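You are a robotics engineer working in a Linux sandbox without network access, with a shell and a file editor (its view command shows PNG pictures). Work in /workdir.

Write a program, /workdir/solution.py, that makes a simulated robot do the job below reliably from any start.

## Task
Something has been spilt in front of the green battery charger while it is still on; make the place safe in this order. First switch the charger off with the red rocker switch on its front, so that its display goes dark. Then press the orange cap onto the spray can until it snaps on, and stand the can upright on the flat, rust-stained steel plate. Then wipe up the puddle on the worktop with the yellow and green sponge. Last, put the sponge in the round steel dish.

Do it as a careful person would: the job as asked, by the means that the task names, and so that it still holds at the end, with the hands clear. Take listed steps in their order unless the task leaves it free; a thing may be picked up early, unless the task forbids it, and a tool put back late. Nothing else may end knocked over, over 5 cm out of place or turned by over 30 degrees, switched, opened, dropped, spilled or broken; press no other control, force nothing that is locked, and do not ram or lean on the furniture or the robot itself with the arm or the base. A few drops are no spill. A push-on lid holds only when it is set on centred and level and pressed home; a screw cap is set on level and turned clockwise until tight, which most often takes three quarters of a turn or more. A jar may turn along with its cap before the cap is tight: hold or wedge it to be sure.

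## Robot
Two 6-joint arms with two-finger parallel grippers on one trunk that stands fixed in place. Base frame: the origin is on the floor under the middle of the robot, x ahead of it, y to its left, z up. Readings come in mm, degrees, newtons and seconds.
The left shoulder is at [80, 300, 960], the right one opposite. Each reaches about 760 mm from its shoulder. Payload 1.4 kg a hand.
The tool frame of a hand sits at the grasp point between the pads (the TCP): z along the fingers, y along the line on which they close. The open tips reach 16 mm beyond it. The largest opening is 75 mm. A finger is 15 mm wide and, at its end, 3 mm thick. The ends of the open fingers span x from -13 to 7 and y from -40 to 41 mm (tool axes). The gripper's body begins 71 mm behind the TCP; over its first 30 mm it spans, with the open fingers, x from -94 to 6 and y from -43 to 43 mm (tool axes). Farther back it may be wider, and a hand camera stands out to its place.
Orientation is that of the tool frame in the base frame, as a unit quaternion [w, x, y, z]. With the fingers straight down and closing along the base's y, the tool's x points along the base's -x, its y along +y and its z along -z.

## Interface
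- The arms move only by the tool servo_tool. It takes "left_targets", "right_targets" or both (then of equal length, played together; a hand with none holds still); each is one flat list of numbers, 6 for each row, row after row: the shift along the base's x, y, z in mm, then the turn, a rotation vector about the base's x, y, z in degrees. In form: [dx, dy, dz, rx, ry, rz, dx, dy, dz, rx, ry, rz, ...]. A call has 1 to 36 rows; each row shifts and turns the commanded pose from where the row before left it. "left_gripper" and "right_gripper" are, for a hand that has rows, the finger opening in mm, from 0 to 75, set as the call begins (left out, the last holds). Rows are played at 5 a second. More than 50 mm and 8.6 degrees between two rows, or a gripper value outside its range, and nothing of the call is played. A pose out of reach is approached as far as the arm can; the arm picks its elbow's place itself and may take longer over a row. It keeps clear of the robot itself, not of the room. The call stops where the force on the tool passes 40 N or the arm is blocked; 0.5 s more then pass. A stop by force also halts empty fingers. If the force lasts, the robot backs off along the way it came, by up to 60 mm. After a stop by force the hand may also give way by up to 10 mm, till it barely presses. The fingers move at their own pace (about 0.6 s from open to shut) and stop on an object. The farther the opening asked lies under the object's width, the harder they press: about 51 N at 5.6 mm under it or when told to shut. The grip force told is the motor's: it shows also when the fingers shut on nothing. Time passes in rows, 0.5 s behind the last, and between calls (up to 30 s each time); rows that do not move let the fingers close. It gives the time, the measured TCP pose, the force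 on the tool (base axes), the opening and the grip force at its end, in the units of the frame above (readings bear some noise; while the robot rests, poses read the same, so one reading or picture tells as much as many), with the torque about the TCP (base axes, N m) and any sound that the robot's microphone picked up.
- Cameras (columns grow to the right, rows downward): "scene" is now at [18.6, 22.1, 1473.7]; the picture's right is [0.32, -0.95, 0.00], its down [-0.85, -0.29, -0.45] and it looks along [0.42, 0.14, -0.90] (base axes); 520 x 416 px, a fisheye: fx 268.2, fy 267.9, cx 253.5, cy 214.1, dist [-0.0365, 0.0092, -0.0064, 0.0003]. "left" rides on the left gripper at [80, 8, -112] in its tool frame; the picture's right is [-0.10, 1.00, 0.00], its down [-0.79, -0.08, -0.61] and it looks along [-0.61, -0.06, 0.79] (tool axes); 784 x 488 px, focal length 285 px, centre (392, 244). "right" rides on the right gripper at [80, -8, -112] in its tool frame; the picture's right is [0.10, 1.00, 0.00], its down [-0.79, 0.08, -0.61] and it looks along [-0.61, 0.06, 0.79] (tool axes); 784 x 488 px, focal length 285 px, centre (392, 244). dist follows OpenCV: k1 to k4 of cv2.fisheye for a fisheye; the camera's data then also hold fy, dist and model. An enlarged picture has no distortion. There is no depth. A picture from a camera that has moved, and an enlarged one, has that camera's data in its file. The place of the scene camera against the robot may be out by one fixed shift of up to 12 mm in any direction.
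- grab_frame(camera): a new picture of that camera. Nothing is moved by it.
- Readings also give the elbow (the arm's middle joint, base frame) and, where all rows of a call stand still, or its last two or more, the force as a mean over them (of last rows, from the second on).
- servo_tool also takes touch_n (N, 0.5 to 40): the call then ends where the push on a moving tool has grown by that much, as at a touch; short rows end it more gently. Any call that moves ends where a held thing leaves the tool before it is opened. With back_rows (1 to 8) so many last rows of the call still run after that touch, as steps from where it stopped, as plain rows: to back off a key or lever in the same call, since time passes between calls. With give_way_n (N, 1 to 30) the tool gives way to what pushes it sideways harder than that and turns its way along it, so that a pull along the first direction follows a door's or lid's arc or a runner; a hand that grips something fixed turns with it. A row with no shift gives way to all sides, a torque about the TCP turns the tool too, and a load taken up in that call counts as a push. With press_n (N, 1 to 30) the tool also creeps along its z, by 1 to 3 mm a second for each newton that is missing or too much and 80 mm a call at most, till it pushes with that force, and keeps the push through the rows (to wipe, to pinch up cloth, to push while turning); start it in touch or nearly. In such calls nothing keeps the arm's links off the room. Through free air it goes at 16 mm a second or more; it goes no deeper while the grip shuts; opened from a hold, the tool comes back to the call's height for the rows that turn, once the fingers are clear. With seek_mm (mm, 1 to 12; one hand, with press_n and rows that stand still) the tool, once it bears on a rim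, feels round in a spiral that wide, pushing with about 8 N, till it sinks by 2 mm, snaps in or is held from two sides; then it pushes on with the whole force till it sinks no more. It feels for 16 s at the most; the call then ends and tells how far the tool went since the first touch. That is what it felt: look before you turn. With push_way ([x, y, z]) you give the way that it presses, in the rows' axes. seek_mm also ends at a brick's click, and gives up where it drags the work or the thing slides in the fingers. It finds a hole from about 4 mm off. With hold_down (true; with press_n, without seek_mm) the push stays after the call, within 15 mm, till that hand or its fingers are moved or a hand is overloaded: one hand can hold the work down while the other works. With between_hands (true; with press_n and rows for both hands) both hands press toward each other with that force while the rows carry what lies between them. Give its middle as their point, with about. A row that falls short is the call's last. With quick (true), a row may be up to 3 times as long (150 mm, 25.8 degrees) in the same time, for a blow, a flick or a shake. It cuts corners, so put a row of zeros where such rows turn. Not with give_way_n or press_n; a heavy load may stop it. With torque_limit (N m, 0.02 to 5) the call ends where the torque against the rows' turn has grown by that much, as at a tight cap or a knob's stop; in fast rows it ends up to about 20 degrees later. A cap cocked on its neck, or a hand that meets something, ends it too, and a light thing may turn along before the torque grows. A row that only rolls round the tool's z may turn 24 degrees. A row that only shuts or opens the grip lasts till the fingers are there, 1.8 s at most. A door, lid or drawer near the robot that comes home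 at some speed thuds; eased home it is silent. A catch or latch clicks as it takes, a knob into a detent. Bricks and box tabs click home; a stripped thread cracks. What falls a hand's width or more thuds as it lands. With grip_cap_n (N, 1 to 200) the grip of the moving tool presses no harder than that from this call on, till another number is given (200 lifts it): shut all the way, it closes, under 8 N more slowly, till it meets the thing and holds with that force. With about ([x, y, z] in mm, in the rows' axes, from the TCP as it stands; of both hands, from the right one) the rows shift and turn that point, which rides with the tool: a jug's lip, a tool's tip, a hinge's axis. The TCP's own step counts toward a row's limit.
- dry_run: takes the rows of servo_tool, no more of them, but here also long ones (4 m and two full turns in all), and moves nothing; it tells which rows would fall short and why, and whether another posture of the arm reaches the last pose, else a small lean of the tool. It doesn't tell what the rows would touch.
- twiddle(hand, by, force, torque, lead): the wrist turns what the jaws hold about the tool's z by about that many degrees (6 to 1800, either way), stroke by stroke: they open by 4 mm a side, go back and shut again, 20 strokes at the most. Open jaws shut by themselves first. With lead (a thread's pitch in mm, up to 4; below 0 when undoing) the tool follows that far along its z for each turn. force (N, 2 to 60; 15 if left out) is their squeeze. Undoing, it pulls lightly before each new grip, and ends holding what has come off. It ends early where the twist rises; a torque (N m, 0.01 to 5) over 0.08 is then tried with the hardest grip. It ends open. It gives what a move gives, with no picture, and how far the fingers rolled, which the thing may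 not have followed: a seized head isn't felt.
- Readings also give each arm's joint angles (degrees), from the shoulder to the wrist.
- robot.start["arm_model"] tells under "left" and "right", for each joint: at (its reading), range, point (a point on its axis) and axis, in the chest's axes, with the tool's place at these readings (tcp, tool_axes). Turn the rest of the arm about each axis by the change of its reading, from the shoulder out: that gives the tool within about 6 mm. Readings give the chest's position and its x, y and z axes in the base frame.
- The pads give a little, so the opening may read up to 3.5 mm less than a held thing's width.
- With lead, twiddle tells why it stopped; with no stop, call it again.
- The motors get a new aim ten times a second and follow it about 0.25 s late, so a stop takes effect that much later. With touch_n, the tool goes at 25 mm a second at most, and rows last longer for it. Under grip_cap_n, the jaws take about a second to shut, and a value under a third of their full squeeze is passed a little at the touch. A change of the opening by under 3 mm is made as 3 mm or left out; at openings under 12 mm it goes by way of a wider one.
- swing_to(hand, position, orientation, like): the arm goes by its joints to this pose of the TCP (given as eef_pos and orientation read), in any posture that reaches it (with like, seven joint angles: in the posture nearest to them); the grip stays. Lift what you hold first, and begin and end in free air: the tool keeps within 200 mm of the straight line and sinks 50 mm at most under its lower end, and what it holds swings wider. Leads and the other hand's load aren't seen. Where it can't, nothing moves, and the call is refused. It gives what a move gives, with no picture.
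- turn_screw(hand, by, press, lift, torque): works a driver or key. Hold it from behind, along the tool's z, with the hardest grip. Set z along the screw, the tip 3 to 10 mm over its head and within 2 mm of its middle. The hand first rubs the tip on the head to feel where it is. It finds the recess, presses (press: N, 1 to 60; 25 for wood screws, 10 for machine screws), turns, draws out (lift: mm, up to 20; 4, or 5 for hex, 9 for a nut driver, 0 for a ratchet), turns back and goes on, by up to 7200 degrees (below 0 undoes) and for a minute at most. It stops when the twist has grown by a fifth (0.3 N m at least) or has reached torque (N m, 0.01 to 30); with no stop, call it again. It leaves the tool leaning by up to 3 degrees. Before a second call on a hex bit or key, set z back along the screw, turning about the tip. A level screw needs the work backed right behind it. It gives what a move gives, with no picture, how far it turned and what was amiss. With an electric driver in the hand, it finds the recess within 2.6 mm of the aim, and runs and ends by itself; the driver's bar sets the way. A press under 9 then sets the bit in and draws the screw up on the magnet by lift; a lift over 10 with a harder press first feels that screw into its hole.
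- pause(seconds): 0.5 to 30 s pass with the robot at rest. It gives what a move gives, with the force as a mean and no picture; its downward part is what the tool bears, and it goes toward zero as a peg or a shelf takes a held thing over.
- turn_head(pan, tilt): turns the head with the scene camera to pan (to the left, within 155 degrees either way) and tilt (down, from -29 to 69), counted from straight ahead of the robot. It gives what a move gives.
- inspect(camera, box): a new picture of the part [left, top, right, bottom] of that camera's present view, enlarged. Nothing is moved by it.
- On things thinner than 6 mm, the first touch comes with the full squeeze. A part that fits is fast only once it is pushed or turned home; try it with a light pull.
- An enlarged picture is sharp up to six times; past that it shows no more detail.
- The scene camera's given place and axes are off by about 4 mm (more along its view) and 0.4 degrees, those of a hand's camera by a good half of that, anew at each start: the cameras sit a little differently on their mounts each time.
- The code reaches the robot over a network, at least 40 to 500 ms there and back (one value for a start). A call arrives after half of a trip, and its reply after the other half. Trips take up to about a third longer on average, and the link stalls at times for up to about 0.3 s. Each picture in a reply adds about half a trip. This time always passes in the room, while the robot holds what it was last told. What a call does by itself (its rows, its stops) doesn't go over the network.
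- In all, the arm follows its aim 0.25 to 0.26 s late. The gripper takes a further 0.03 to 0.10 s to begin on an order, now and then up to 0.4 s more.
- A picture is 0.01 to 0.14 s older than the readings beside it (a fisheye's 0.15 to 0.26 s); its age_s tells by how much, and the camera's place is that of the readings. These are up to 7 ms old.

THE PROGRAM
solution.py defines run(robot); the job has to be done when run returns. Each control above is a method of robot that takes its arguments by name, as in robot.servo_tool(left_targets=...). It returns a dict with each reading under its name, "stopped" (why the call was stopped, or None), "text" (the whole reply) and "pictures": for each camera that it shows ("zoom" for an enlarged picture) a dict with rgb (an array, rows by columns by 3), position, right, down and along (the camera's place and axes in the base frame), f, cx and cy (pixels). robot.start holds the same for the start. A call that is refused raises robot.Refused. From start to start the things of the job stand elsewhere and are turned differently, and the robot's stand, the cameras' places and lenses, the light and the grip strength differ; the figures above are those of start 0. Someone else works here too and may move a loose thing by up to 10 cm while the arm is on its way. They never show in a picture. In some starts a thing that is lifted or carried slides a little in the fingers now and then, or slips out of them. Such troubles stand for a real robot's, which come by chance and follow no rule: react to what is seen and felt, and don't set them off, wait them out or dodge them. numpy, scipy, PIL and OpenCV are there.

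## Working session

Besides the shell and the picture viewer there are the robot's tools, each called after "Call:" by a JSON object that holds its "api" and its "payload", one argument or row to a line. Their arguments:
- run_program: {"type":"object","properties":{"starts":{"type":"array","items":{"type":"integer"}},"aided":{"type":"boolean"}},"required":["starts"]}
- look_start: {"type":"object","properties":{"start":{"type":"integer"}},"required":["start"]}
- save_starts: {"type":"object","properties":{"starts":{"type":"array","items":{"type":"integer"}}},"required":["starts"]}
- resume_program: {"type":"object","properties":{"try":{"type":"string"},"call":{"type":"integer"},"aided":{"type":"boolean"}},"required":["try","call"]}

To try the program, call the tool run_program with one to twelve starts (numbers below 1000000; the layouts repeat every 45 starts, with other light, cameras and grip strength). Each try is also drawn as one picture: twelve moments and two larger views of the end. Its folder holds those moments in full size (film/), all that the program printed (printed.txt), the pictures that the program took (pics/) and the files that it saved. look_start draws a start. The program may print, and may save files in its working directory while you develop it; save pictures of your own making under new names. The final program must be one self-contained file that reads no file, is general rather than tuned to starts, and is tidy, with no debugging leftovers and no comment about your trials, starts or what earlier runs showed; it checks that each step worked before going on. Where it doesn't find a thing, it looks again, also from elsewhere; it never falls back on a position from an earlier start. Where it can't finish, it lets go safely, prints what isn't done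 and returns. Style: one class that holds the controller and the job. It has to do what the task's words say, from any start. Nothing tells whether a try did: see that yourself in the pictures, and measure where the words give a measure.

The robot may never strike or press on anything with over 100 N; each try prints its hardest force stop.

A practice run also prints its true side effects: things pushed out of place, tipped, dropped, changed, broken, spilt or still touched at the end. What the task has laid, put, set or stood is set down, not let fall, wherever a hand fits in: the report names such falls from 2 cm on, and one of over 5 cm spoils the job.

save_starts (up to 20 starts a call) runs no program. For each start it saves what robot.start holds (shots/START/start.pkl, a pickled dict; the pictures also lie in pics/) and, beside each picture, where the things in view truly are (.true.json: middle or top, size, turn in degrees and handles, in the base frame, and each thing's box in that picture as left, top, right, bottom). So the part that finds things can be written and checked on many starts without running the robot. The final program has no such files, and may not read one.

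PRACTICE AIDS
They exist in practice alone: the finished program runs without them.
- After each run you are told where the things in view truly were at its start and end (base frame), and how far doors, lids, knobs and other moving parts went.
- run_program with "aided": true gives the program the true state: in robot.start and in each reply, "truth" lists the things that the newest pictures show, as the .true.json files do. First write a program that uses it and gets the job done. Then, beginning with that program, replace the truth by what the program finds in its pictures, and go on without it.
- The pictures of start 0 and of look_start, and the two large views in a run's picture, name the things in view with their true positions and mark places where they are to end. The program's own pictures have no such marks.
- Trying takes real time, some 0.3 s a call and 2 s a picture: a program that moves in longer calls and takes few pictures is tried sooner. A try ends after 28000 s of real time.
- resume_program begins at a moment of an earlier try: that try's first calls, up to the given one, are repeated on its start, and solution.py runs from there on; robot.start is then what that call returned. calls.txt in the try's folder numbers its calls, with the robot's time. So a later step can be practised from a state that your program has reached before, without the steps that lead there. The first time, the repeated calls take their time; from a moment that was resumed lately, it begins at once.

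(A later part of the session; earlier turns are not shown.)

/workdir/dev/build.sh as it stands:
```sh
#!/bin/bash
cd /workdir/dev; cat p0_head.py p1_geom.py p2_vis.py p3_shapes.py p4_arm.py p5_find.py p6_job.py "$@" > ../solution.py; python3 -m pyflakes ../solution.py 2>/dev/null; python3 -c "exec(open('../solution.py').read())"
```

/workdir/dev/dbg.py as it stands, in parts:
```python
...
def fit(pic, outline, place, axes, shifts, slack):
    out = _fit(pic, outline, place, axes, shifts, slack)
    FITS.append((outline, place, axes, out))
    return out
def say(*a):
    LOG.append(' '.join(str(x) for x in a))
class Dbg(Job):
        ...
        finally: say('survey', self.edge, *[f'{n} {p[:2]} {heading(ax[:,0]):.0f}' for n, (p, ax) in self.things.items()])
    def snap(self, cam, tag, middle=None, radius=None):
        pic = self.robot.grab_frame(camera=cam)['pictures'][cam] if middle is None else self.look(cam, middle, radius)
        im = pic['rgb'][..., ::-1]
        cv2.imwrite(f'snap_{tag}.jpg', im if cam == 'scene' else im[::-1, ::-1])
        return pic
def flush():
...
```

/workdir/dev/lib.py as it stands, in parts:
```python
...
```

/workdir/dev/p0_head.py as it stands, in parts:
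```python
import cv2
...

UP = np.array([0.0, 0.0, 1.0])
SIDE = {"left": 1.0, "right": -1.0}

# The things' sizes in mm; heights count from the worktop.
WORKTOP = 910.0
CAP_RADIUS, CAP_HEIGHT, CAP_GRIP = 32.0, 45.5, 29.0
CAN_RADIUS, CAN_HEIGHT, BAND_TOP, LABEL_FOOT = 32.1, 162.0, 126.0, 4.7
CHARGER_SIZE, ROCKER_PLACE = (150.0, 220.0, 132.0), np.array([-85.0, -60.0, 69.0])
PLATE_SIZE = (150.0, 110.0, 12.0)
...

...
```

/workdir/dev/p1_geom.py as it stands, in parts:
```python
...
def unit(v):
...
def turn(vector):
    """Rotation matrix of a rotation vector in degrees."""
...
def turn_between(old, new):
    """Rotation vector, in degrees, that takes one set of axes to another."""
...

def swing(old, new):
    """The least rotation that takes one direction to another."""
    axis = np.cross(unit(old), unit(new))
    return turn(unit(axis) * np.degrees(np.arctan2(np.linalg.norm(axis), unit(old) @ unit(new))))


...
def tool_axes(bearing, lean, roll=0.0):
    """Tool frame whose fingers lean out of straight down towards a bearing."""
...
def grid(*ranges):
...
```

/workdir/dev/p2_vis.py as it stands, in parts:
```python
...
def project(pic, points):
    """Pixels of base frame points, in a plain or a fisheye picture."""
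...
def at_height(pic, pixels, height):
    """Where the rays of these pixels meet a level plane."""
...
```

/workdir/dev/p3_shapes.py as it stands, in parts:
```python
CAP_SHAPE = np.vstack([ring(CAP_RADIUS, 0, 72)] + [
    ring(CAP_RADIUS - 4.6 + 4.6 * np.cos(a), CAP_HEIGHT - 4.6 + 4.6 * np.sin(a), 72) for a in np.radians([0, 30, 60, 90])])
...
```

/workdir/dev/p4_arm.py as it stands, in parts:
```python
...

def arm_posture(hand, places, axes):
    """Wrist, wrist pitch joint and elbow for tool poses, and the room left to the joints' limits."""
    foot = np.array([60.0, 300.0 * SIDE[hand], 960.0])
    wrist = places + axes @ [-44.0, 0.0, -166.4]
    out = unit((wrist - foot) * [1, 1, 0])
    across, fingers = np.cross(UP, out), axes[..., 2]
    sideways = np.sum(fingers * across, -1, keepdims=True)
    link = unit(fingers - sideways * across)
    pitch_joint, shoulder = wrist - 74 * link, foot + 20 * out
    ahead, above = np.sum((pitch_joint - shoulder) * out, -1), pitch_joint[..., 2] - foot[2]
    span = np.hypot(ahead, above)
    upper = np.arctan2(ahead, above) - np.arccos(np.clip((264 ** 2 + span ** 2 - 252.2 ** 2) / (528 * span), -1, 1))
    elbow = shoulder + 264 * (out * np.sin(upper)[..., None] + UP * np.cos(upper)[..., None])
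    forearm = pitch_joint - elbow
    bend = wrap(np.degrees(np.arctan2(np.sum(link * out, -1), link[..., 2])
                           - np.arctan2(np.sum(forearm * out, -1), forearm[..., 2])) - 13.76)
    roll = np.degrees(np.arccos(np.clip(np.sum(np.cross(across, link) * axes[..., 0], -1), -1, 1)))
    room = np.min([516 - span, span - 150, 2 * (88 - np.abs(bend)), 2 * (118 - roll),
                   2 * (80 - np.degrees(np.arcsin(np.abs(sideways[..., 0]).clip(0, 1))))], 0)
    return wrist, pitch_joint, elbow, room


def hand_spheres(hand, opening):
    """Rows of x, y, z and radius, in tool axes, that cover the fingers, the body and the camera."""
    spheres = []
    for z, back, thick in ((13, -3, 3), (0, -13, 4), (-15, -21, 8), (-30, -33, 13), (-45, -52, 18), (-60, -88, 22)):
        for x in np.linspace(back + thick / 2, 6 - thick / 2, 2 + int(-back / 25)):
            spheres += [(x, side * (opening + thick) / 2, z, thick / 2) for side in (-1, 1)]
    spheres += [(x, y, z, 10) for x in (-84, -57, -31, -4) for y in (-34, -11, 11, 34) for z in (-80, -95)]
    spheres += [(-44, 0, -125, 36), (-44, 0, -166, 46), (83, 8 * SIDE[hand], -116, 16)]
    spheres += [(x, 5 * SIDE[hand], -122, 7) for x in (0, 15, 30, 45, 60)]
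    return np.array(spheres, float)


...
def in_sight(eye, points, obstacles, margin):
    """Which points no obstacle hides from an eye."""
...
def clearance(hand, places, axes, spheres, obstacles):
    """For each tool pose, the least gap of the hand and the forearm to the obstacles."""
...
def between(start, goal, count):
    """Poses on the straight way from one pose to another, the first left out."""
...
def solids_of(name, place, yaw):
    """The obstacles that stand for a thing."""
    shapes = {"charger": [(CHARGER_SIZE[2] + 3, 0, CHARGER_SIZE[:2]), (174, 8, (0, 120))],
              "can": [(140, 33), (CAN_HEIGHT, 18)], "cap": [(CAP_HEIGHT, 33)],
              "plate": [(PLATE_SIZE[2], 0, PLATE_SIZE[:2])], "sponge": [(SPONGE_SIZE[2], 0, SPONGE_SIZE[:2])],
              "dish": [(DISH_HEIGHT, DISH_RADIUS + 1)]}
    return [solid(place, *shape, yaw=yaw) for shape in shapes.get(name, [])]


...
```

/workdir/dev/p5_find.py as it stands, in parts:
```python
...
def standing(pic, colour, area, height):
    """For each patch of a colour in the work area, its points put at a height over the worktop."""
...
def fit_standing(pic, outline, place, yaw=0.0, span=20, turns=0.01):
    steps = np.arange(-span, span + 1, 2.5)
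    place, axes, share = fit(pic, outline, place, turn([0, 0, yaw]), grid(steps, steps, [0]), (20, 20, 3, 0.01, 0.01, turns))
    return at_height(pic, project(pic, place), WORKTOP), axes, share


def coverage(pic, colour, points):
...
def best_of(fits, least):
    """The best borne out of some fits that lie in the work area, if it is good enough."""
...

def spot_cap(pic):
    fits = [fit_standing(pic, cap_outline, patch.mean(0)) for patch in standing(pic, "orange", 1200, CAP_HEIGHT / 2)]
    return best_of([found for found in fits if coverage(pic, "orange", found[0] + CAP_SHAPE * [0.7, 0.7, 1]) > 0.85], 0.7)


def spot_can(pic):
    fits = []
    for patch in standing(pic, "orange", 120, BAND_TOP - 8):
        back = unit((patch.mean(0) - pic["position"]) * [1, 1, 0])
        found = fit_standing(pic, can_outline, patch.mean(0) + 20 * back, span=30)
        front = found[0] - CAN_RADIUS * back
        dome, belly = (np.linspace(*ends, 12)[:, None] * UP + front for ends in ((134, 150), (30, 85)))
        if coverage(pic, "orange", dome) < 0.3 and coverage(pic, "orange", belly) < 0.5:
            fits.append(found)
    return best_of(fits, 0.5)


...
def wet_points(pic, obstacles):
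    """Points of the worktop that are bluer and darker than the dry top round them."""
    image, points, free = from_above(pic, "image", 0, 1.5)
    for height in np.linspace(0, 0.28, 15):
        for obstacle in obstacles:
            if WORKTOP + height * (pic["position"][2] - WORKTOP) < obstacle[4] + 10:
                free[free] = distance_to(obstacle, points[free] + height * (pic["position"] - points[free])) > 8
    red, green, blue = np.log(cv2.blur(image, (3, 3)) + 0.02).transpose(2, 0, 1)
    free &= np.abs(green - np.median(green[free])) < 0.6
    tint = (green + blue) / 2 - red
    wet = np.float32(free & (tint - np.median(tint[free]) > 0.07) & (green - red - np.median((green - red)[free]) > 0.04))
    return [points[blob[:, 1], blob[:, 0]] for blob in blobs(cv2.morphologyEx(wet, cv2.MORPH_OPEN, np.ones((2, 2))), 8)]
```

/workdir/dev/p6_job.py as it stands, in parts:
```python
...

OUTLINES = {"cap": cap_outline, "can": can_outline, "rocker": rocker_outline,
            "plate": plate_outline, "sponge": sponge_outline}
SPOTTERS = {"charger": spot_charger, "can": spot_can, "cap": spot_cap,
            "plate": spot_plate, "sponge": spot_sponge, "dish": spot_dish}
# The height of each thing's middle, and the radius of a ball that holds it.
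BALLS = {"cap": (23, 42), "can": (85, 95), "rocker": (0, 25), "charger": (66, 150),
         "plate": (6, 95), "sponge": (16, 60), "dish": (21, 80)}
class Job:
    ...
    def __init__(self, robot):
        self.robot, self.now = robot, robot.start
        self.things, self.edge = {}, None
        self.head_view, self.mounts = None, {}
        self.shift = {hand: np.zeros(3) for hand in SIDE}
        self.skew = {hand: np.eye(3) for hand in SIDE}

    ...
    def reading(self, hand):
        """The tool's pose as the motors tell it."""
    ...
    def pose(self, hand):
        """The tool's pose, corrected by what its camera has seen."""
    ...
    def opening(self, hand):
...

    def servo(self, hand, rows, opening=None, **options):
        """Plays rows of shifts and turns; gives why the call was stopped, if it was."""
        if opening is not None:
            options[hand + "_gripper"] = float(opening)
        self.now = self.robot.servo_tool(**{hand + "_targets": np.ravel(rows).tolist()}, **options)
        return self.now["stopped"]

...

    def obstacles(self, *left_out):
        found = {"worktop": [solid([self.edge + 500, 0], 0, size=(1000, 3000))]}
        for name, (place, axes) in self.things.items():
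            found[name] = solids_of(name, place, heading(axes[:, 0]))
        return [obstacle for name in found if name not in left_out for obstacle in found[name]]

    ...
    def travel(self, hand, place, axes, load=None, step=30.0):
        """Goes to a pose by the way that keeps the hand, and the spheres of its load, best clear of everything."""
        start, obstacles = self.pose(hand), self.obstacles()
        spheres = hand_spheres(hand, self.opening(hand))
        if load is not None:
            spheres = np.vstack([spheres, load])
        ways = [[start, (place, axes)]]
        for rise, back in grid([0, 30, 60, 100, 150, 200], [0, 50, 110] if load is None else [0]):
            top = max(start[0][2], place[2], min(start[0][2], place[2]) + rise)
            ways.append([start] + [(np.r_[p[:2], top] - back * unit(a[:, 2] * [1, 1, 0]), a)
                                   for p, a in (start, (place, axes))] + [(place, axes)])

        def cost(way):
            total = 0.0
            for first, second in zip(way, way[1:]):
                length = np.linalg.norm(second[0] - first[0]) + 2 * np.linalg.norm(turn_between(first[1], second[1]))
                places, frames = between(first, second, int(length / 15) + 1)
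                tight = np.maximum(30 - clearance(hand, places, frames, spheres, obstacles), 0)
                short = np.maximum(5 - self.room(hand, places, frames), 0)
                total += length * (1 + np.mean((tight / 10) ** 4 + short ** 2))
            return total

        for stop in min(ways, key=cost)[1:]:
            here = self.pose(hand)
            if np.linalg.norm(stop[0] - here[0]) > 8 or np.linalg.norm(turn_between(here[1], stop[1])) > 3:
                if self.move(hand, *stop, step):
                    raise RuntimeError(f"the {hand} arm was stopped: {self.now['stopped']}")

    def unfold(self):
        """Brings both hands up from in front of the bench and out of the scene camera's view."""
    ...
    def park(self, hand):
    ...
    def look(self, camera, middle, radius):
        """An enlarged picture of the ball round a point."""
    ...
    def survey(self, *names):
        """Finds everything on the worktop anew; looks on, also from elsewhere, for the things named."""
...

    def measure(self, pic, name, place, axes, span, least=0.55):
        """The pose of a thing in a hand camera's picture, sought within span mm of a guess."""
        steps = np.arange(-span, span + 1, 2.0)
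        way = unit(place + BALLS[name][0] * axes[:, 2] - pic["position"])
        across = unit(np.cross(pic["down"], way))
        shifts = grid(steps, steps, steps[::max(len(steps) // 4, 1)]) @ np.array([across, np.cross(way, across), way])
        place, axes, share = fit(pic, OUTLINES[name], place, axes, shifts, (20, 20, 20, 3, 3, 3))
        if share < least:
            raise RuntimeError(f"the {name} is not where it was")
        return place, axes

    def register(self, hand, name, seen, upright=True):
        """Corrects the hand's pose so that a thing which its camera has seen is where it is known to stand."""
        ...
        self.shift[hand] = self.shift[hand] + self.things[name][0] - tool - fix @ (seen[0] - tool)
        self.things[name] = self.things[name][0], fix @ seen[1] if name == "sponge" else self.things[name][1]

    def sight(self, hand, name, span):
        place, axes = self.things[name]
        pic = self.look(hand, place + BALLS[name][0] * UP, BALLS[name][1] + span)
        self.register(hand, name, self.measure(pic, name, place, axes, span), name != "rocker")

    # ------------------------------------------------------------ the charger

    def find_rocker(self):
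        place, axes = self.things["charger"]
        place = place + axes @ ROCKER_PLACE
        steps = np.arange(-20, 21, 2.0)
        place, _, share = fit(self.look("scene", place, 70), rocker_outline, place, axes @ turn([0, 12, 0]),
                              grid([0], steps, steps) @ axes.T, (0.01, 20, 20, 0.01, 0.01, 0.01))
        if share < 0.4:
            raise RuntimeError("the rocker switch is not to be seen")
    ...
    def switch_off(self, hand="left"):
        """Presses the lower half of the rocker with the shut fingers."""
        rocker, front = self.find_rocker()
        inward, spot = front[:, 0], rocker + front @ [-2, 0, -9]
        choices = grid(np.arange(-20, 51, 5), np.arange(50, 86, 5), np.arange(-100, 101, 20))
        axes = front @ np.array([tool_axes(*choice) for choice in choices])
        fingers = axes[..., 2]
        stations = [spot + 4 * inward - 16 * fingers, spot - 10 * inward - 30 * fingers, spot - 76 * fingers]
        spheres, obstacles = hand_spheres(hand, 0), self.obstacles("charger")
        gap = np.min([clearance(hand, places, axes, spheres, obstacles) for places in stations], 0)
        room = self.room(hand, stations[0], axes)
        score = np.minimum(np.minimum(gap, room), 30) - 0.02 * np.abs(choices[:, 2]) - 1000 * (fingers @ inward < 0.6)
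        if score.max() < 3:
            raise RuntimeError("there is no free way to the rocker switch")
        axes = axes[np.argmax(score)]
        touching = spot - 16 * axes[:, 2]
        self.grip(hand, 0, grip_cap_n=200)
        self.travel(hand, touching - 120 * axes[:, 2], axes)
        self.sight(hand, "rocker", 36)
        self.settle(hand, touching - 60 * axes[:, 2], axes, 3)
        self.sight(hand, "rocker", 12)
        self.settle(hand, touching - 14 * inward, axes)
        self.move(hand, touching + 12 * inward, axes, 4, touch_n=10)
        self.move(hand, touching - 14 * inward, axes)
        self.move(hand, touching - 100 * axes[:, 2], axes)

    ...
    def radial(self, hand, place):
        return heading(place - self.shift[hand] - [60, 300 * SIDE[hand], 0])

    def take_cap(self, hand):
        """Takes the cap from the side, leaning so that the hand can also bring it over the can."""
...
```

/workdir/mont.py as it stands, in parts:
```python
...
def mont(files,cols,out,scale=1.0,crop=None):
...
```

View /workdir/v/m1.png

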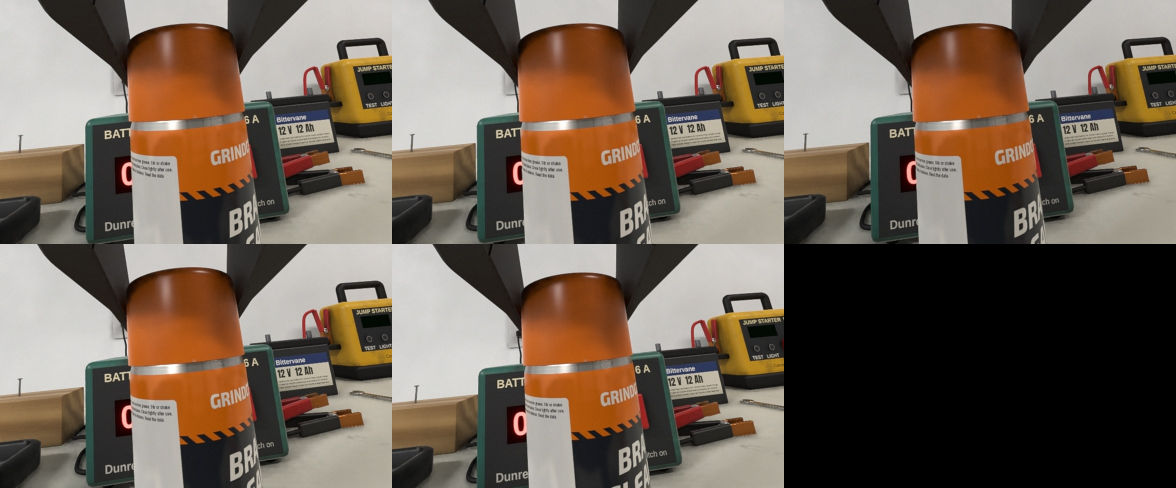

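```bash
cd /workdir; python3 - <<'E'
s=open('dev/p4_arm.py').read()
s=s.replace('''def hand_spheres(''','''def aim_for(hand, place, axes, force):
    """The pose to command so that the soft joints hold the tool at a pose while it exerts a force."""
    wrist, pitch_joint, elbow, _ = arm_posture(hand, place, axes)
    out = unit((wrist - arm_foot(hand)) * [1, 1, 0])
    across = np.cross(UP, out)
    joints = [(wrist, axes[:, 2]), (wrist, np.cross(across, unit(wrist - pitch_joint))), (pitch_joint, across),
              (elbow, across), (arm_foot(hand) + 20 * out, across), (arm_foot(hand), UP)]
    aim = place
    for (pivot, axis), stiffness in zip(joints, JOINT_STIFFNESS):
        give = turn(axis * np.degrees(np.cross(place - pivot, force) @ axis / 1000 / stiffness))
        aim, axes = pivot + give @ (aim - pivot), give @ axes
    return aim, axes


def hand_spheres(''')
s=s.replace('''def arm_posture(''','''def arm_foot(hand):
    return np.array([60.0, 300.0 * SIDE[hand], 960.0])


def arm_posture(''')
s=s.replace('''    foot = np.array([60.0, 300.0 * SIDE[hand], 960.0])
''','''    foot = arm_foot(hand)
''')
s=s.replace('''"cap": [(CAP_HEIGHT, 33)],
''','''"cap": [(CAP_HEIGHT, 33)],
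              "capped can": [(CAP_SEAT + CAP_HEIGHT, 33)],
''')
open('dev/p4_arm.py','w').write(s)
s=open('dev/p1_geom.py').read()
s=s.replace('''def swing(''','''def step_between(old, new):
    """The shift and the turn from one pose to another, as one row."""
    return np.r_[new[0] - old[0], turn_between(old[1], new[1])]


def swing(''')
open('dev/p1_geom.py','w').write(s)
s=open('dev/p0_head.py').read()
s=s.replace('''SIDE = {"left": 1.0, "right": -1.0}
''','''SIDE = {"left": 1.0, "right": -1.0}
JOINT_STIFFNESS = (10, 10, 10, 80, 80, 80)  # N m per radian, from the wrist to the shoulder
''')
s=s.replace("CAP_GRIP = 32.0, 45.5, 29.0","CAP_GRIP, CAP_SEAT = 32.0, 45.5, 29.0, 131.0")
open('dev/p0_head.py','w').write(s)
s=open('dev/p5_find.py').read()
a=s.index('def spot_cap(pic)'); b=s.index('def spot_can(')
s=s[:a]+'''def spot_cap(pic, height=0.0):
    fits = [fit_standing(pic, cap_outline, patch.mean(0) + height * UP)
            for patch in standing(pic, "orange", 1200, height + CAP_HEIGHT / 2)]
    whole = [found for found in fits if coverage(pic, "orange", found[0] + CAP_SHAPE * [0.7, 0.7, 1]) > 0.8]
    return best_of([(place - height * UP, axes, share) for place, axes, share in whole], 0.65)


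def spot_capped_can(pic):
    return spot_cap(pic, CAP_SEAT)


'''+s[b:]
s=s.replace('''    place, axes, share = fit(pic, outline, place, turn([0, 0, yaw]), grid(steps, steps, [0]), (20, 20, 3, 0.01, 0.01, turns))
    return at_height(pic, project(pic, place), WORKTOP), axes, share
''','''    found, axes, share = fit(pic, outline, place, turn([0, 0, yaw]), grid(steps, steps, [0]), (20, 20, 3, 0.01, 0.01, turns))
    return at_height(pic, project(pic, found), place[2]), axes, share * (abs(found[2] - place[2]) < 35)
''')
a=s.index('    for height in np.linspace(0, 0.28, 15)'); b=s.index('    red, green, blue')
s=s[:a]+'    free[free] = in_sight(pic["position"], points[free], obstacles, 8)\n'+s[b:]
open('dev/p5_find.py','w').write(s)

s=open('dev/p6_job.py').read()
a=s.index('    def servo('); b=s.index('    def obstacles(')
s=s[:a]+'''    def servo(self, hand, rows, **options):
        """Plays rows of shifts and turns, and keeps track of the commanded pose."""
        self.now = self.robot.servo_tool(**{hand + "_targets": np.ravel(rows).tolist()}, **options)
        self.heard += str(self.now.get("heard", ""))
        for row in rows:
            self.aim[hand] = self.aim[hand][0] + row[:3], turn(row[3:]) @ self.aim[hand][1]
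        if self.now["stopped"]:
            self.aim[hand], self.force[hand] = self.reading(hand), np.zeros(3)
            raise RuntimeError(f"the {hand} arm was stopped ({self.now['stopped']})")

    def grip(self, hand, opening, squeeze=200):
        self.servo(hand, np.zeros((5, 6)), grip_cap_n=squeeze, **{hand + "_gripper": opening})

    def follow(self, hand, path):
        """Leads the tool through poses, a row for each, exerting the force that goes with each."""
        aims = [aim_for(hand, *self.reading(hand), self.force[hand])]
        aims += [aim_for(hand, place - self.shift[hand], self.skew[hand].T @ axes, force) for place, axes, force in path]
        if np.linalg.norm(self.aim[hand][0] - aims[0][0]) > 15:
            self.aim[hand] = aims[0]
        elif np.linalg.norm(path[-1][0] - self.pose(hand)[0]) > 28:
            aims[0] = self.aim[hand]
        rows = []
        for old, new in zip(aims, aims[1:]):
            row = step_between(old, new)
            count = int(max(np.linalg.norm(row[:3]) / 45, np.linalg.norm(row[3:]) / 8)) + 1
            rows += [row / count] * count
        self.force[hand] = np.array(path[-1][2], float)
        for first in range(0, len(rows), 36):
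            self.servo(hand, rows[first:first + 36])

    def move(self, hand, place, axes=None, step=30.0):
        """Goes straight to a pose, by so many mm a row."""
        here = self.pose(hand)
        goal = place, here[1] if axes is None else axes
        way = step_between(here, goal)
        count = int(max(np.linalg.norm(way[:3]), 4.2 * np.linalg.norm(way[3:])) / step) + 1
        self.follow(hand, [(*pose, self.force[hand]) for pose in zip(*between(here, goal, count))])

    def settle(self, hand, place, axes, within=1.5, step=15.0):
        """Goes straight to a pose and takes up what the joints' friction leaves over."""
        for _ in range(6):
            miss = step_between(self.pose(hand), (place, axes))
            if np.linalg.norm(miss[:3]) < within and np.linalg.norm(miss[3:]) < 0.6 * within:
                return
            self.move(hand, place, axes, step)
        if np.linalg.norm(place - self.pose(hand)[0]) > within + 6:
            raise RuntimeError(f"the {hand} hand does not get to its place")

    def press(self, hand, way, depth, force):
        """Goes a few mm along a direction, builds up a force there without losing the pose, and eases off."""
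        place, axes = self.pose(hand)
        path = [(place + d * way, axes, self.force[hand]) for d in np.linspace(0, depth, int(depth / 4) + 2)[1:]]
        shares = np.r_[np.arange(1, 13) / 12, 1, 1, 1, np.arange(8)[::-1] / 8]
        starts = np.where(np.arange(len(shares)) < 12, 1 - shares, 0)[:, None] * self.force[hand]
        self.heard = ""
        self.follow(hand, path + [(place + depth * way, axes, f) for f in starts + shares[:, None] * force * way])

'''+s[b:]
s=s.replace('''                if self.move(hand, *stop, step):
                    raise RuntimeError(f"the {hand} arm was stopped: {self.now['stopped']}")
''','''                self.move(hand, *stop, step)
''')
s=s.replace('''        self.shift = {hand''','''        self.heard = ""
        self.aim = {hand: self.reading(hand) for hand in SIDE}
        self.force = {hand: np.zeros(3) for hand in SIDE}
        self.shift = {hand''')
s=s.replace(", grip_cap_n=200)",")")
s=s.replace('''        self.move(hand, touching + 12 * inward, axes, 4, touch_n=10)
        self.move(hand, touching - 14 * inward, axes)
''','''        self.press(hand, inward, 19, 10)
        self.move(hand, touching - 20 * inward, axes)
''')
s=s.replace('''"cap": spot_cap,
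''','''"cap": spot_cap, "capped can": spot_capped_can,
''')
s=s.replace('''OUTLINES = {"cap": cap_outline, "can": can_outline,''','''OUTLINES = {"cap": cap_outline, "can": can_outline, "capped can": can_outline,''')
s=s.replace('''"can": (85, 95),''','''"can": (85, 95), "capped can": (85, 95),''')
s=s.replace("[60, 300 * SIDE[hand], 0]","arm_foot(hand)")
s=s.replace('''        self.grip(hand, 0)
        return over_can[best]
''','''        self.grip(hand, 0)
        self.take_up(hand, "cap", 58)
        return over_can[best]

    def fit_cap(self, hand="left"):
        """Sets the cap on the can, centred and level, and presses it until it snaps."""
        axes = self.take_cap(hand)
        can, place = self.things["can"][0], self.pose(hand)[0]
        height = can[2] + CAN_HEIGHT + 20 + CAP_GRIP
        self.move(hand, place + 25 * UP, step=10)
        self.check_held(hand, "cap")
        self.move(hand, np.r_[place[:2], height], step=20)
        self.move(hand, np.r_[can[:2], height], axes, 20)
        for height, span in ((168, 30), (144, 10), (138, 6)):
            self.align_cap(hand, span)
            self.place_held(hand, can + height * UP, 1.2)
        for force in (18, 23):
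            self.press(hand, -UP, max(self.held_pose(hand)[0][2] - can[2] - CAP_SEAT - 2, 0), force)
            if "snap" in self.heard:
                break
        self.align_cap(hand, 6)
        self.grip(hand, 75)
        place, axes = self.pose(hand)
        self.move(hand, place - 90 * unit(axes[:, 2] * [1, 1, 0]), step=15)

    def align_cap(self, hand, span):
        """Measures the held cap and the can in one picture."""
        pic = self.look(hand, self.things["can"][0] + 125 * UP, 95 + span)
        self.check_held(hand, "cap", pic)
        self.register(hand, "can", self.measure(pic, "can", *self.things["can"], span))

    def stand_can(self, hand="left"):
        """Takes the capped can round its body and stands it on the middle of the plate."""
        can, plate = self.things["capped can"][0], self.things["plate"][0] + PLATE_SIZE[2] * UP
        choices = grid(np.arange(-30, 41, 5), np.arange(56, 71, 2))
        axes = np.array([tool_axes(*choice) for choice in choices])
        hold, ahead = can + CAN_GRIP * UP, unit(axes[..., 2] * [1, 1, 0])
        gap = np.min([clearance(hand, hold - back * ahead, axes, hand_spheres(hand, 75), self.obstacles("capped can"))
                      for back in (0, 50)], 0)
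        onward = np.array([tool_axes(self.radial(hand, plate), lean) for lean in choices[:, 1]])
        room = np.minimum(self.room(hand, hold + 50 * UP, axes), self.room(hand, plate + (CAN_GRIP + 50) * UP, onward))
        score = np.minimum(gap, room).clip(None, 25) - 0.02 * np.abs(choices - [self.radial(hand, can), 56]) @ [1, 5]
        best = np.argmax(score)
        if score[best] < 2:
            raise RuntimeError("there is no free way to the can")
        axes, ahead = axes[best], ahead[best]
        self.grip(hand, 75)
        self.travel(hand, hold - 100 * ahead, axes)
        self.sight(hand, "capped can", 36)
        self.settle(hand, hold - 52 * ahead, axes, 2.5)
        self.sight(hand, "capped can", 10)
        self.settle(hand, hold, axes, step=10)
        self.sight(hand, "capped can", 6)
        self.settle(hand, hold, axes)
        self.grip(hand, 0)
        self.take_up(hand, "capped can", 58)
        place = self.pose(hand)[0]
        self.follow(hand, [(place, axes, share * CAN_WEIGHT * UP) for share in (0.25, 0.5, 0.75, 1)])
        self.settle(hand, place + 26 * UP, axes, 4, 6)
        self.check_held(hand, "capped can")
        self.place_held(hand, plate + 14 * UP, 4, turn_between(axes, onward[best])[2])
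        self.check_held(hand, "capped can")
        self.place_held(hand, plate + 5 * UP, 3)
        self.press(hand, -UP, 5, 3)
        self.grip(hand, 75)
        place, axes = self.pose(hand)
        self.move(hand, place - 100 * unit(axes[:, 2] * [1, 1, 0]), step=12)
''')
s=s.replace('''    # ------------------------------------------------------------ the charger
''','''    # ------------------------------------------------------------ holding

    def take_up(self, hand, name, least_width):
        """Notes that a thing is now in the shut fingers."""
        if self.opening(hand) < least_width:
            raise RuntimeError(f"the fingers did not shut on the {name}")
        self.note_held(hand, self.things.pop(name))

    def note_held(self, hand, pose):
        place, axes = self.pose(hand)
        self.held = axes.T @ (pose[0] - place), axes.T @ pose[1]

    def held_pose(self, hand):
        place, axes = self.pose(hand)
        return place + axes @ self.held[0], axes @ self.held[1]

    def check_held(self, hand, name, pic=None):
        """Measures how the held thing now lies in the fingers."""
        if self.opening(hand) < 15:
            raise RuntimeError(f"the {name} has slipped out of the fingers")
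        place, axes = self.held_pose(hand)
        pic = pic or self.look(hand, place + BALLS[name][0] * axes[:, 2], BALLS[name][1] + 14)
        self.note_held(hand, self.measure(pic, name, place, axes, 14, 0.4))

    def place_held(self, hand, foot, within, yaw=0.0):
        """Brings the held thing upright to a place, turned by so many degrees."""
        (place, axes), held = self.pose(hand), self.held_pose(hand)
        fix = turn([0, 0, yaw]) @ swing(held[1][:, 2], UP)
        self.settle(hand, foot + fix @ (place - held[0]), fix @ axes, within, 12)

    # ------------------------------------------------------------ the charger
''')
s=s.replace("        self.heard = \"\"\n        self.aim","        self.heard, self.held = \"\", None\n        self.aim")
open('dev/p6_job.py','w').write(s)
s=open('dev/p0_head.py').read()
s=s.replace("CHARGER_SIZE, ROCKER","CAN_GRIP, CAN_WEIGHT = 114.0, 2.5\nCHARGER_SIZE, ROCKER")
open('dev/p0_head.py','w').write(s)
s=open('dev/dbg.py').read()
a=s.index('    def servo('); b=s.index('    def measure(')
s=s[:a]+'''    def servo(self, hand, rows, **o):
        try: super().servo(hand, rows, **o)
        finally:
            p, a = self.pose(hand); w = np.sum(rows, 0); e = step_between(self.aim[hand], aim_for(hand, *self.reading(hand), self.force[hand]))
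            say(f"t{self.now['time']:.0f} {hand[0]} n{len(rows)} {w[:3]} -> {p} lag {e} op{self.opening(hand)} g{self.now[hand+'_grip_force']}", self.now['stopped'] or '', self.now.get('heard', ''), *[l for l in self.now['text'].split('\\n') if not l.startswith(('left', 'right', 'chest', 'time', 'head', 'heard', 'stop'))])
'''+s[b:]
s=s.replace('''    def snap(''','''    def mark(self, tag):
        say('MARK', tag, self.now['time'])
        pickle.dump({k: v for k, v in vars(self).items() if k not in ('robot', 'now')}, open(f'state_{tag}.pkl', 'wb'))
    def snap(''')
open('dev/dbg.py','w').write(s)
E
cat > dev/e4.py <<'E'
def run(robot):
    j = Dbg(robot)
    try:
        j.unfold(); j.survey('charger', 'can', 'cap')
        j.switch_off(); j.snap('left', 'after')
        j.park('left'); j.survey('charger', 'can', 'cap')
        j.fit_cap()
        j.park('left'); j.survey('capped can', 'plate')
        j.stand_can()
        j.park('left'); j.survey('capped can')
    except RuntimeError as e:
        print('ERR', e)
    finally:
        flush()
E
dev/build.sh dbg.py e4.py
```

```text
(no output)
```

Call:
{"api": "run_program", "payload": {
  "starts": [0],
  "aided": true
}}

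```text
start 0: the program ran to its end; ended at 133 s after 104 calls; force stops 0; side effects: sponge was laid on the spill, not wiped over it; picture: runs/013_start0/film.png
truly, at the start (base frame, mm): charger switch middle [669.0, 180.0, 979.0], turned to 12.0 degrees (shut -12.0, open 12.0); brake cleaner can middle [546.0, 249.0, 991.0], turned -34.0 degrees; steel plate middle [570.0, 365.0, 916.0], turned 0.0 degrees; sponge middle [512.0, -203.0, 926.0]; steel parts dish middle [664.0, -301.0, 931.0], turned -100.0 degrees; lid middle [550.0, 140.0, 933.0], turned -90.0 degrees; eighth drawer middle [660.0, -505.0, 757.0], slid to 0.0 (shut 0.0, open 420.0)
truly, at the end (base frame, mm): charger switch middle [669.0, 180.0, 977.0], turned to -12.0 degrees (shut -12.0, open 12.0); brake cleaner can middle [564.0, 367.0, 1003.0], turned -22.0 degrees; steel plate middle [570.0, 365.0, 916.0], turned 0.0 degrees; sponge middle [512.0, -203.0, 926.0]; steel parts dish middle [664.0, -301.0, 931.0], turned -100.0 degrees; lid middle [564.0, 367.0, 1075.0], turned -92.0 degrees; socket case lid middle [621.0, 634.0, 920.0], turned to -0.0 degrees (shut 180.0, open 0.0)
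truly, parts that move: charger switch turns from -12 (shut) to 12 (open) degrees: 12 at the start, -12 to 12 on the way, -12 at the end; eighth drawer slides from 0 (shut) to 420 (open) mm: 0 at the start, 0 to 0 on the way, 0 at the end; socket case lid turns from 180 (shut) to 0 (open) degrees: -0 at the start, -0 to -0 on the way, -0 at the end; seventh drawer slides from 0 (shut) to 420 (open) mm: 0 at the start, 0 to 0 on the way, 0 at the end; nail slides from 0 (shut) to 32 (open) mm: 0 at the start, 0 to 0 on the way, 0 at the end; sixth drawer slides from 0 (shut) to 420 (open) mm: 0 at the start, 0 to 0 on the way, 0 at the end
```

```bash
cd /workdir/runs/013_start0; cat log.txt | sed 's/  */ /g' | cut -c1-200
```

```text
t2 l n5 [-55.8 0.5 115.2] -> [249.7 299.9 996.2] lag [-0.3 -0.1 -3.8 0.1 0.6 -0.1] op74.9 g0.0 
t4 l n10 [-10. 220. 110.] -> [ 238. 517.2 1105.9] lag [-2. -2.8 -4.1 -0.6 0.8 -0.4] op74.9 g0.0 
t6 r n5 [-56.4 0.3 115.8] -> [ 249.7 -300.3 996.6] lag [-0.3 -0.3 -3.4 0.2 0.5 0. ] op74.9 g0.1 
t8 r n10 [ -10. -220. 110.] -> [ 238.2 -517.9 1105.2] lag [-1.8 2.1 -4.8 0.6 1. 0.4] op74.9 g0.1 
survey 460.0 cap [549.2 135.4] -0 sponge [ 511.6 -207.3] 87 charger [748. 235.1] -1 can [545.5 244.5] 0 plate [572.7 362.4] -0 dish [ 664.5 -307. ] 0
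t15 l n5 [0. 0. 0.] -> [ 238.9 519. 1108.2] lag [-1.1 -1. -1.8 -0.4 0.1 -0.3] op0.0 g38.0 
t19 l n18 [ 311.5 -404.5 -79.7] -> [ 550.2 118.2 1033.1] lag [-1.3 2.7 2.8 -0.7 -0.4 0.4] op0.0 g38.2 
 fit01 rocker d [ 9. 5.9 -2.8] rot [ 0.1 -1.5 0.3] share 1.00 dist 272
 shift [-9. -5.9 2.8] skew [0. 0. 0.]
t21 l n5 [ 56.7 32. -28.2] -> [ 595.4 142.9 1008.7] lag [-3.7 1.3 3.8 -0.2 0. 0.2] op0.0 g38.5 
t22 l n1 [ 3.7 -1.3 -3.8] -> [ 598.8 141. 1004.7] lag [-4.1 0.6 3.7 -0.2 0. -0. ] op0.0 g38.7 
 fit02 rocker d [1.3 3.1 0.8] rot [ 0.6 -1.4 0.6] share 1.00 dist 206
 shift [-10.3 -9. 2. ] skew [0. 0. 0.]
t24 l n4 [ 31.3 30.8 -20.7] -> [628.8 168.5 983.3] lag [-4. 0.5 3.8 0. 0.1 -0.1] op0.0 g38.6 
t24 l n1 [ 4. -0.5 -3.8] -> [633.4 166.6 980.3] lag [-3.4 -1. 4.6 -0.1 -0.2 -0.3] op0.0 g38.6 
t25 l n1 [-0.6 1.4 -0.8] -> [634.7 167.3 981.2] lag [-1.6 -1.7 6.2 -0.3 -0.8 -0.3] op0.0 g38.7 
t26 l n1 [-1.9 0.7 -1.7] -> [634.2 167.6 980.9] lag [-0.2 -2.1 7.6 -0.5 -1.2 -0.3] op0.0 g38.7 
t27 l n1 [-1.4 0.4 -1.4] -> [632.7 168.5 979. ] lag [-0.3 -1.6 7.1 -0.3 -0.8 -0.4] op0.0 g38.3 
t33 l n28 [19. -0.4 -0. ] -> [647.9 166.4 963. ] lag [-4.1 -3.3 -8.9 0.2 1.6 -0.8] op0.0 g37.5 click
t34 l n1 [-21.1 1.8 16.5] -> [632.2 172.3 982.6] lag [ 1.3 0.8 -5.8 -0. 0.6 -0.4] op0.0 g38.6 
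t36 l n3 [-63.6 -47.3 33.3] -> [ 569.4 124.1 1016.2] lag [ 2.1 -0.1 -5.6 -0. 0.3 -0.3] op0.0 g37.8 
t37 l n4 [ 2.1 -0.1 88.2] -> [ 569.4 125.2 1115.2] lag [ 0. 1.1 5.2 -0.4 -0.6 -0. ] op0.0 g38.4 
t42 l n18 [-329.4 395.9 0. ] -> [ 239.5 518.5 1108.2] lag [-0.5 -1.5 -1.8 -0.1 -0.4 -0. ] op0.0 g38.4 
survey 460.0 cap [549.2 135.4] -0 sponge [ 511.6 -207.3] 87 charger [748.3 235.1] -1 can [545.5 244.5] 0 plate [572.7 362.4] -0 dish [ 664.5 -307. ] 0
t48 l n5 [0. 0. 0.] -> [ 239.9 519.2 1108.8] lag [-0.1 -0.8 -1.2 -0. -0.3 0. ] op74.9 g0.1 
t51 l n16 [ 220.5 -400.2 -136. ] -> [457.9 122.5 973.1] lag [-2.6 2.8 -0.9 0.2 0.3 0.3] op74.9 g0.0 
 fit03 cap d [-7.8 -1.2 -0.5] rot [ 2.2 1.9 -0.6] share 0.97 dist 224
 shift [-4.5 -5.3 0.2] skew [-2.2 -1.9 0. ]
t53 l n4 [ 35.6 3.7 -27.2] -> [498.4 126.7 945.2] lag [-3.5 -0.4 0.2 -0. -0.3 0.1] op74.9 g0.1 
t54 l n1 [ 3.5 0.4 -0.2] -> [503.1 126.9 946.6] lag [-2.2 -0.6 1.8 -0.3 -0.7 -0. ] op74.9 g0.0 
 fit04 cap d [ 1. 3.7 -0.9] rot [-0.1 0.1 -0.2] share 0.83 dist 184
 shift [-5.5 -9.1 1. ] skew [-2.1 -1.9 -0. ]
t56 l n5 [44.8 11.7 -6.6] -> [546. 133.9 941.6] lag [-3.2 -1.5 2.6 -0.2 -0.4 -0.1] op74.9 g0.0 
t56 l n1 [ 3.2 1.5 -2.6] -> [549.2 135.2 938. ] lag [-3.1 -1.7 1.6 -0.1 -0.5 -0.1] op74.9 g0.1 
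 fit05 cap d [ 1.4 1.2 -0.1] rot [-0.2 -0.4 0. ] share 0.91 dist 137
 shift [ -6.6 -10.4 1.1] skew [-1.9 -1.6 0. ]
t58 l n1 [1.1 1.5 0.9] -> [549.4 135.6 938.8] lag [-2.9 -1.5 1.4 0.2 -0.2 -0. ] op74.9 g0.0 
t59 l n5 [0. 0. 0.] -> [550. 136.3 939. ] lag [-2.3 -0.8 1.6 -0. -0.3 -0. ] op63.7 g50.8 
t60 l n3 [ 0. 0. 25.] -> [549.8 136.8 951.7] lag [ -2.5 -0.3 -10.7 0.5 0.8 -0. ] op63.7 g51.0 
 fit06 cap d [-0.6 3.2 0.3] rot [-0. 0. 0.5] share 0.78 dist 135
t63 l n9 [ -2.3 -0.8 158.6] -> [ 548. 136. 1124.5] lag [-2. -0.3 3.5 -0.5 -0.9 -0.2] op63.7 g50.7 
t65 l n6 [ -4.4 108.2 0. ] -> [ 546.8 241.8 1115.8] lag [ 1.2 -2.7 -5.2 -0.1 0.4 -0. ] op63.7 g51.1 
 fit07 cap d [-2.4 0.3 -1.5] rot [0.3 2.7 0.6] share 0.93 dist 133
 fit08 can d [ 6.4 -2.3 3.6] rot [-0.3 -3.4 -0.2] share 0.58 dist 230
 shift [-0.9 -9.3 -2.6] skew [-1.6 1.9 0.1]
t66 l n3 [-5.4 -1.2 -3.8] -> [ 546.6 243.6 1108.8] lag [ 0.8 -0.9 -4.8 -0.2 1. -0. ] op63.7 g50.9 
t67 l n1 [ 0.5 -1.9 -0.5] -> [ 546.9 242. 1108.8] lag [ 0.6 -0.6 -4.3 -0.3 0.9 -0. ] op63.7 g50.7 
 fit09 cap d [ 2.1 -1.2 0.9] rot [-0.4 -1.9 0.4] share 0.78 dist 135
 fit10 can d [-1.4 -1.7 -1.5] rot [ 0.3 1. -0.4] share 0.99 dist 217
 shift [-2.8 -6.5 -1. ] skew [-1.9 0.9 0. ]
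t69 l n3 [ 1. -2. -27.] -> [ 544.8 243.5 1093.5] lag [-0.6 0.1 5.8 -0.6 -0.7 -0. ] op63.7 g50.9 
t70 l n1 [ 1.2 -0.7 -10.1] -> [ 545.7 242.6 1082.4] lag [-0.9 -0.1 4.7 -0.5 -0.7 0. ] op63.7 g50.4 
 fit11 cap d [-2.2 1. -0.9] rot [-0. 0.3 0. ] share 0.58 dist 133
 fit12 can d [-1.3 0. -1.5] rot [0. 0.9 0.1] share 0.98 dist 201
 shift [-4.2 -6.5 0.5] skew [-1.9 0. 0. ]
t71 l n1 [ 3.7 -0.8 -5.5] -> [ 546.4 242.1 1075.1] lag [-2.5 0.2 1.4 -0.3 -0.3 0.1] op63.7 g51.3 
t72 l n1 [ 1.6 -0.3 3.3] -> [ 546.9 242.2 1074.8] lag [-3.6 0.6 -2.2 -0.2 0.1 -0.1] op63.7 g51.1 
t72 l n1 [ 1.1 -0.4 3.6] -> [ 548.9 240.4 1080.5] lag [-2.7 -0.8 -0. -0.1 -0. -0.4] op63.7 g51.4 
t73 l n1 [-0.9 1.4 -2.1] -> [ 548.9 242. 1080.2] lag [-1.8 -0.6 1.8 -0. -0.2 -0.2] op63.7 g50.7 
t74 l n1 [-0.9 -0.2 -1.8] -> [ 548.9 241.7 1079.3] lag [-0.9 -0.6 2.7 0.1 -0.4 -0.2] op63.7 g51.3 
t75 l n1 [-0.9 0.1 -0.9] -> [ 548.5 242.7 1077.2] lag [-0.4 0.3 1.5 -0.1 -0.3 -0. ] op63.7 g50.7 
t80 l n24 [ 0. 0. -3.8] -> [ 547.4 241.3 1068.5] lag [-1.5 -1.1 -3.4 0.2 0.6 0.1] op63.7 g51.4 snap
 fit13 cap d [ 0.4 -0.7 0.8] rot [0.6 1.2 0.2] share 0.90 dist 133
 fit14 can d [-2. -1. 0.3] rot [-0.1 0.1 0. ] share 0.96 dist 190
 shift [-2.4 -5.8 0.1] skew [-1.8 -0. 0. ]
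t83 l n5 [0. 0. 0.] -> [ 549.1 242.8 1068.2] lag [-1.6 -0.3 -3.3 0.1 0.6 -0.1] op74.6 g0.0 
t84 l n6 [-91.3 7.7 -3.3] -> [ 462.9 249.9 1070.3] lag [ 3.4 -1. 2.1 0. -0.7 -0.1] op74.6 g0.1 
t88 l n12 [-219.5 269.1 41.8] -> [ 240.3 518. 1108.1] lag [ 0.3 -2. -1.9 0.1 -0.4 -0.3] op74.6 g0.0 
survey 460.0 sponge [ 511.6 -207.3] 87 charger [748. 235.] -1 capped can [542.2 242.2] -0 plate [572.8 362.4] -0 dish [ 664.5 -307. ] 0
t93 l n5 [0. 0. 0.] -> [ 240.1 518.2 1108.4] lag [ 0.1 -1.8 -1.6 0.2 -0.4 -0.1] op74.6 g0.0 
t96 l n12 [ 202.6 -269.1 -86. ] -> [ 438.5 251.2 1020.8] lag [-4.1 0.3 -3.2 0.1 0.5 0.6] op74.6 g0.0 
 fit15 capped can d [ 4. -2.5 -1.5] rot [-0.4 -1.9 -0.1] share 0.89 dist 270
 shift [-2.7 -4.1 5.1] skew [-1.4 1.8 0. ]
t98 l n4 [48.1 -5.9 -5. ] -> [ 486.3 245.2 1021.9] lag [-4.1 -1.5 -2.1 0. 0.5 0. ] op74.6 g0.1 
t98 l n1 [4.1 1.5 2.1] -> [ 489.8 245. 1024.5] lag [-4.7 -3.1 -1.5 0.1 0.3 0. ] op74.6 g0.0 
 fit16 capped can d [6.8 5.2 3.9] rot [ 0.4 -3.4 0.1] share 0.70 dist 223
 shift [-2.9 -8.5 4.5] skew [-1.8 5.2 0.1]
t100 l n6 [47.9 -1.6 -1.4] -> [ 537.7 238.2 1022.3] lag [-4.5 -3.9 -1.7 -0.1 0.3 -0. ] op74.6 g0.0 
t101 l n1 [4.5 3.9 1.7] -> [ 543.9 243.1 1026.4] lag [-2.9 -3. 0.8 -0.3 0. 0.2] op74.6 g0.1 
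t102 l n1 [-1.7 -1. -2.4] -> [ 544.5 243.1 1027. ] lag [-0.6 -2. 3.8 -0. -0.5 0.2] op74.6 g0.0 
t103 l n1 [-2.3 -1. -3. ] -> [ 542.7 242.7 1023. ] lag [-0.1 -1.5 2.8 0.3 -0.6 0.2] op74.6 g0.0 
 fit17 capped can d [0.1 1.2 5.1] rot [ 0.2 1.3 -0. ] share 0.70 dist 173
 shift [-5.4 -9.3 -0.6] skew [-2. 4. 0.1]
t104 l n1 [2.1 0.3 6.1] -> [ 540.9 241. 1022.4] lag [-1.5 -2.7 1.2 0.2 -0.7 -0. ] op74.6 g0.1 
t105 l n1 [1.4 1.2 1.6] -> [ 542.8 241.7 1024.3] lag [-1. -3.1 1.5 0.1 -0.9 -0.1] op74.6 g0.0 
t106 l n5 [0. 0. 0.] -> [ 542.6 241.4 1024.4] lag [-1.2 -3.4 1.6 0.1 -0.6 -0.2] op65.0 g50.9 
t108 l n4 [ 8.4 -0.8 21.8] -> [ 543.2 241.1 1025.4] lag [-0.6 -3.8 2.6 -0.1 -0.7 -0.4] op65.0 g51.2 
t110 l n5 [-1.3 0.4 25. ] -> [ 540.7 242.1 1037.7] lag [ -2.1 -3.1 -10.7 0. 1. -0.4] op65.0 g50.6 
t111 l n3 [ 1.5 -0.7 13.3] -> [ 542.1 241.9 1045.6] lag [ -2.4 -2.6 -15.8 0.2 2. -0.3] op65.0 g51.1 
t112 l n1 [ 0.3 -0.5 5.1] -> [ 542.6 241.7 1050.4] lag [ 0. 0.3 -0.1 -0. 0.2 0.2] op65.0 g50.8 
 fit18 capped can d [5.5 2.1 1.6] rot [ 0.2 -2.1 -0. ] share 0.77 dist 180
t114 l n11 [ 29.6 120.1 -1.1] -> [ 572. 358.7 1060.9] lag [-0.7 -1.1 12.7 0.5 -2. -0.1] op65.0 g51.4 
t116 l n2 [ 0.7 1.1 -12.7] -> [ 572.2 359.3 1049.4] lag [-0.9 -1.5 13.1 0.4 -1.8 0.3] op65.0 g50.7 
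 fit19 capped can d [11.6 -2. 0.8] rot [0.2 2.1 0. ] share 0.79 dist 188
t117 l n2 [-15.1 2.8 -10.6] -> [ 562.8 362.9 1038.9] lag [ 5.1 -0.7 13.8 0.2 -2.2 0. ] op65.0 g50.7 
t118 l n1 [-6. -0.9 -0.6] -> [ 557.8 362.7 1038.9] lag [ 6.1 -0. 14.2 0.2 -2.3 0.1] op65.0 g50.8 
t123 l n25 [ -7.9 -1.1 -27.6] -> [ 557.4 362.3 1037.5] lag [-0.4 -0.4 3.6 0.3 -0.7 -0.1] op65.0 g51.0 
t125 l n5 [0. 0. 0.] -> [ 556.3 362.3 1036.4] lag [-1.5 -0.4 2.5 0.2 -0.2 -0. ] op74.9 g0.0 
t128 l n9 [-100.6 -13.6 2.5] -> [ 457.1 349.3 1039.6] lag [-0.1 0.2 3.2 0. -0.4 -0. ] op74.9 g0.1 
t130 l n10 [-217.1 170.9 73.6] -> [ 236.9 521.3 1110. ] lag [-3.1 1.3 -0. 0.2 0.2 0.5] op74.9 g0.0 
survey 460.0 sponge [ 511.6 -207.3] 87 charger [748.6 235.1] -1 capped can [573.3 368.9] 0 dish [ 664.5 -307. ] 0
```

```bash
cd /workdir/runs/013_start0; python3 ../../mont.py ../../v/m1.png 3 0.66 fit08*.jpg fit11*.jpg fit15*.jpg fit16*.jpg fit17*.jpg fit19*.jpg
```

```text
(no output)
```

View /workdir/v/m1.png

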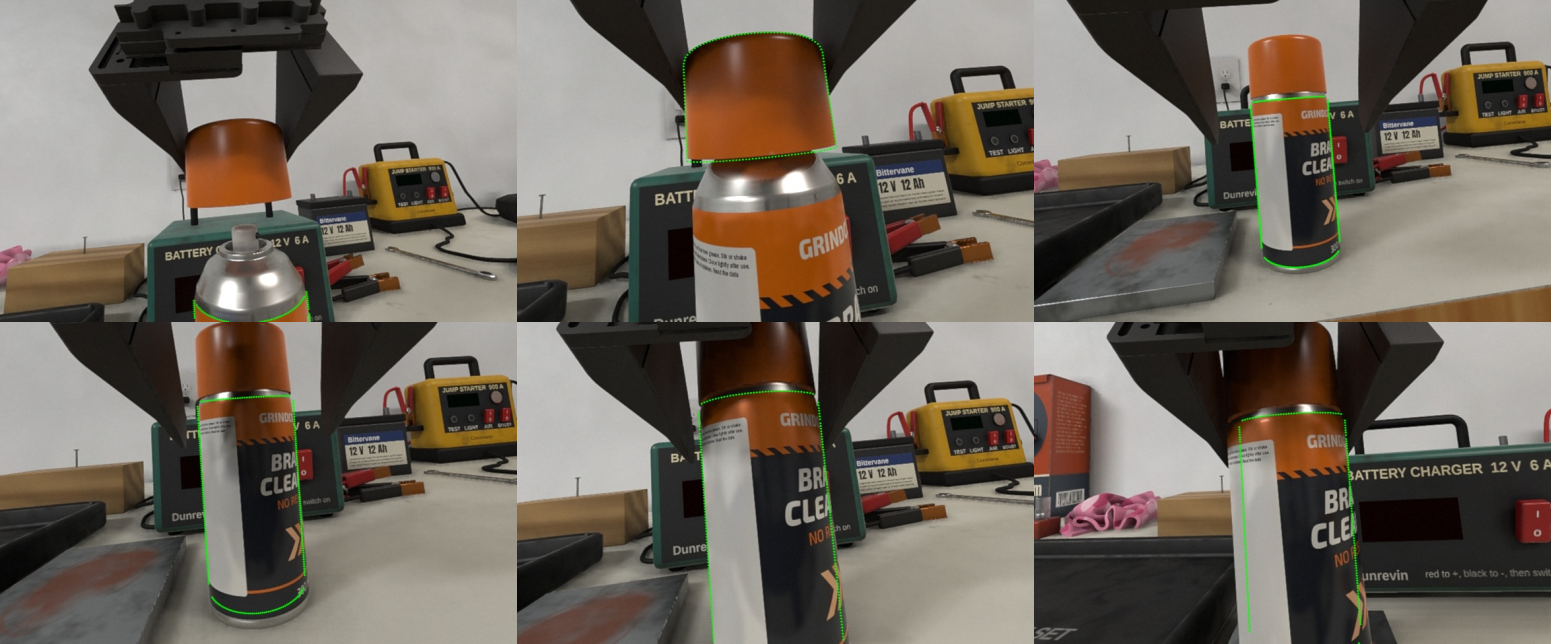

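```bash
cd /workdir; python3 - <<'E'
exec(open('dev/lib.py').read())
ims=[]
for n in (15,16,17):
    pic,name,place,axes,a,k=pickle.load(open(glob.glob(f'runs/013_start0/fit{n}*.pkl')[0],'rb'))
    im=cv2.imread(glob.glob(f'runs/013_start0/fit{n}*.jpg')[0])
    im=(255*(im/255.)**0.6).astype(np.uint8)
    ims.append(cv2.resize(im[:,250:520],None,fx=1.8,fy=1.8,interpolation=cv2.INTER_CUBIC))
mont(ims,3,'v/m1.png')
E
```

```text
(no output)
```

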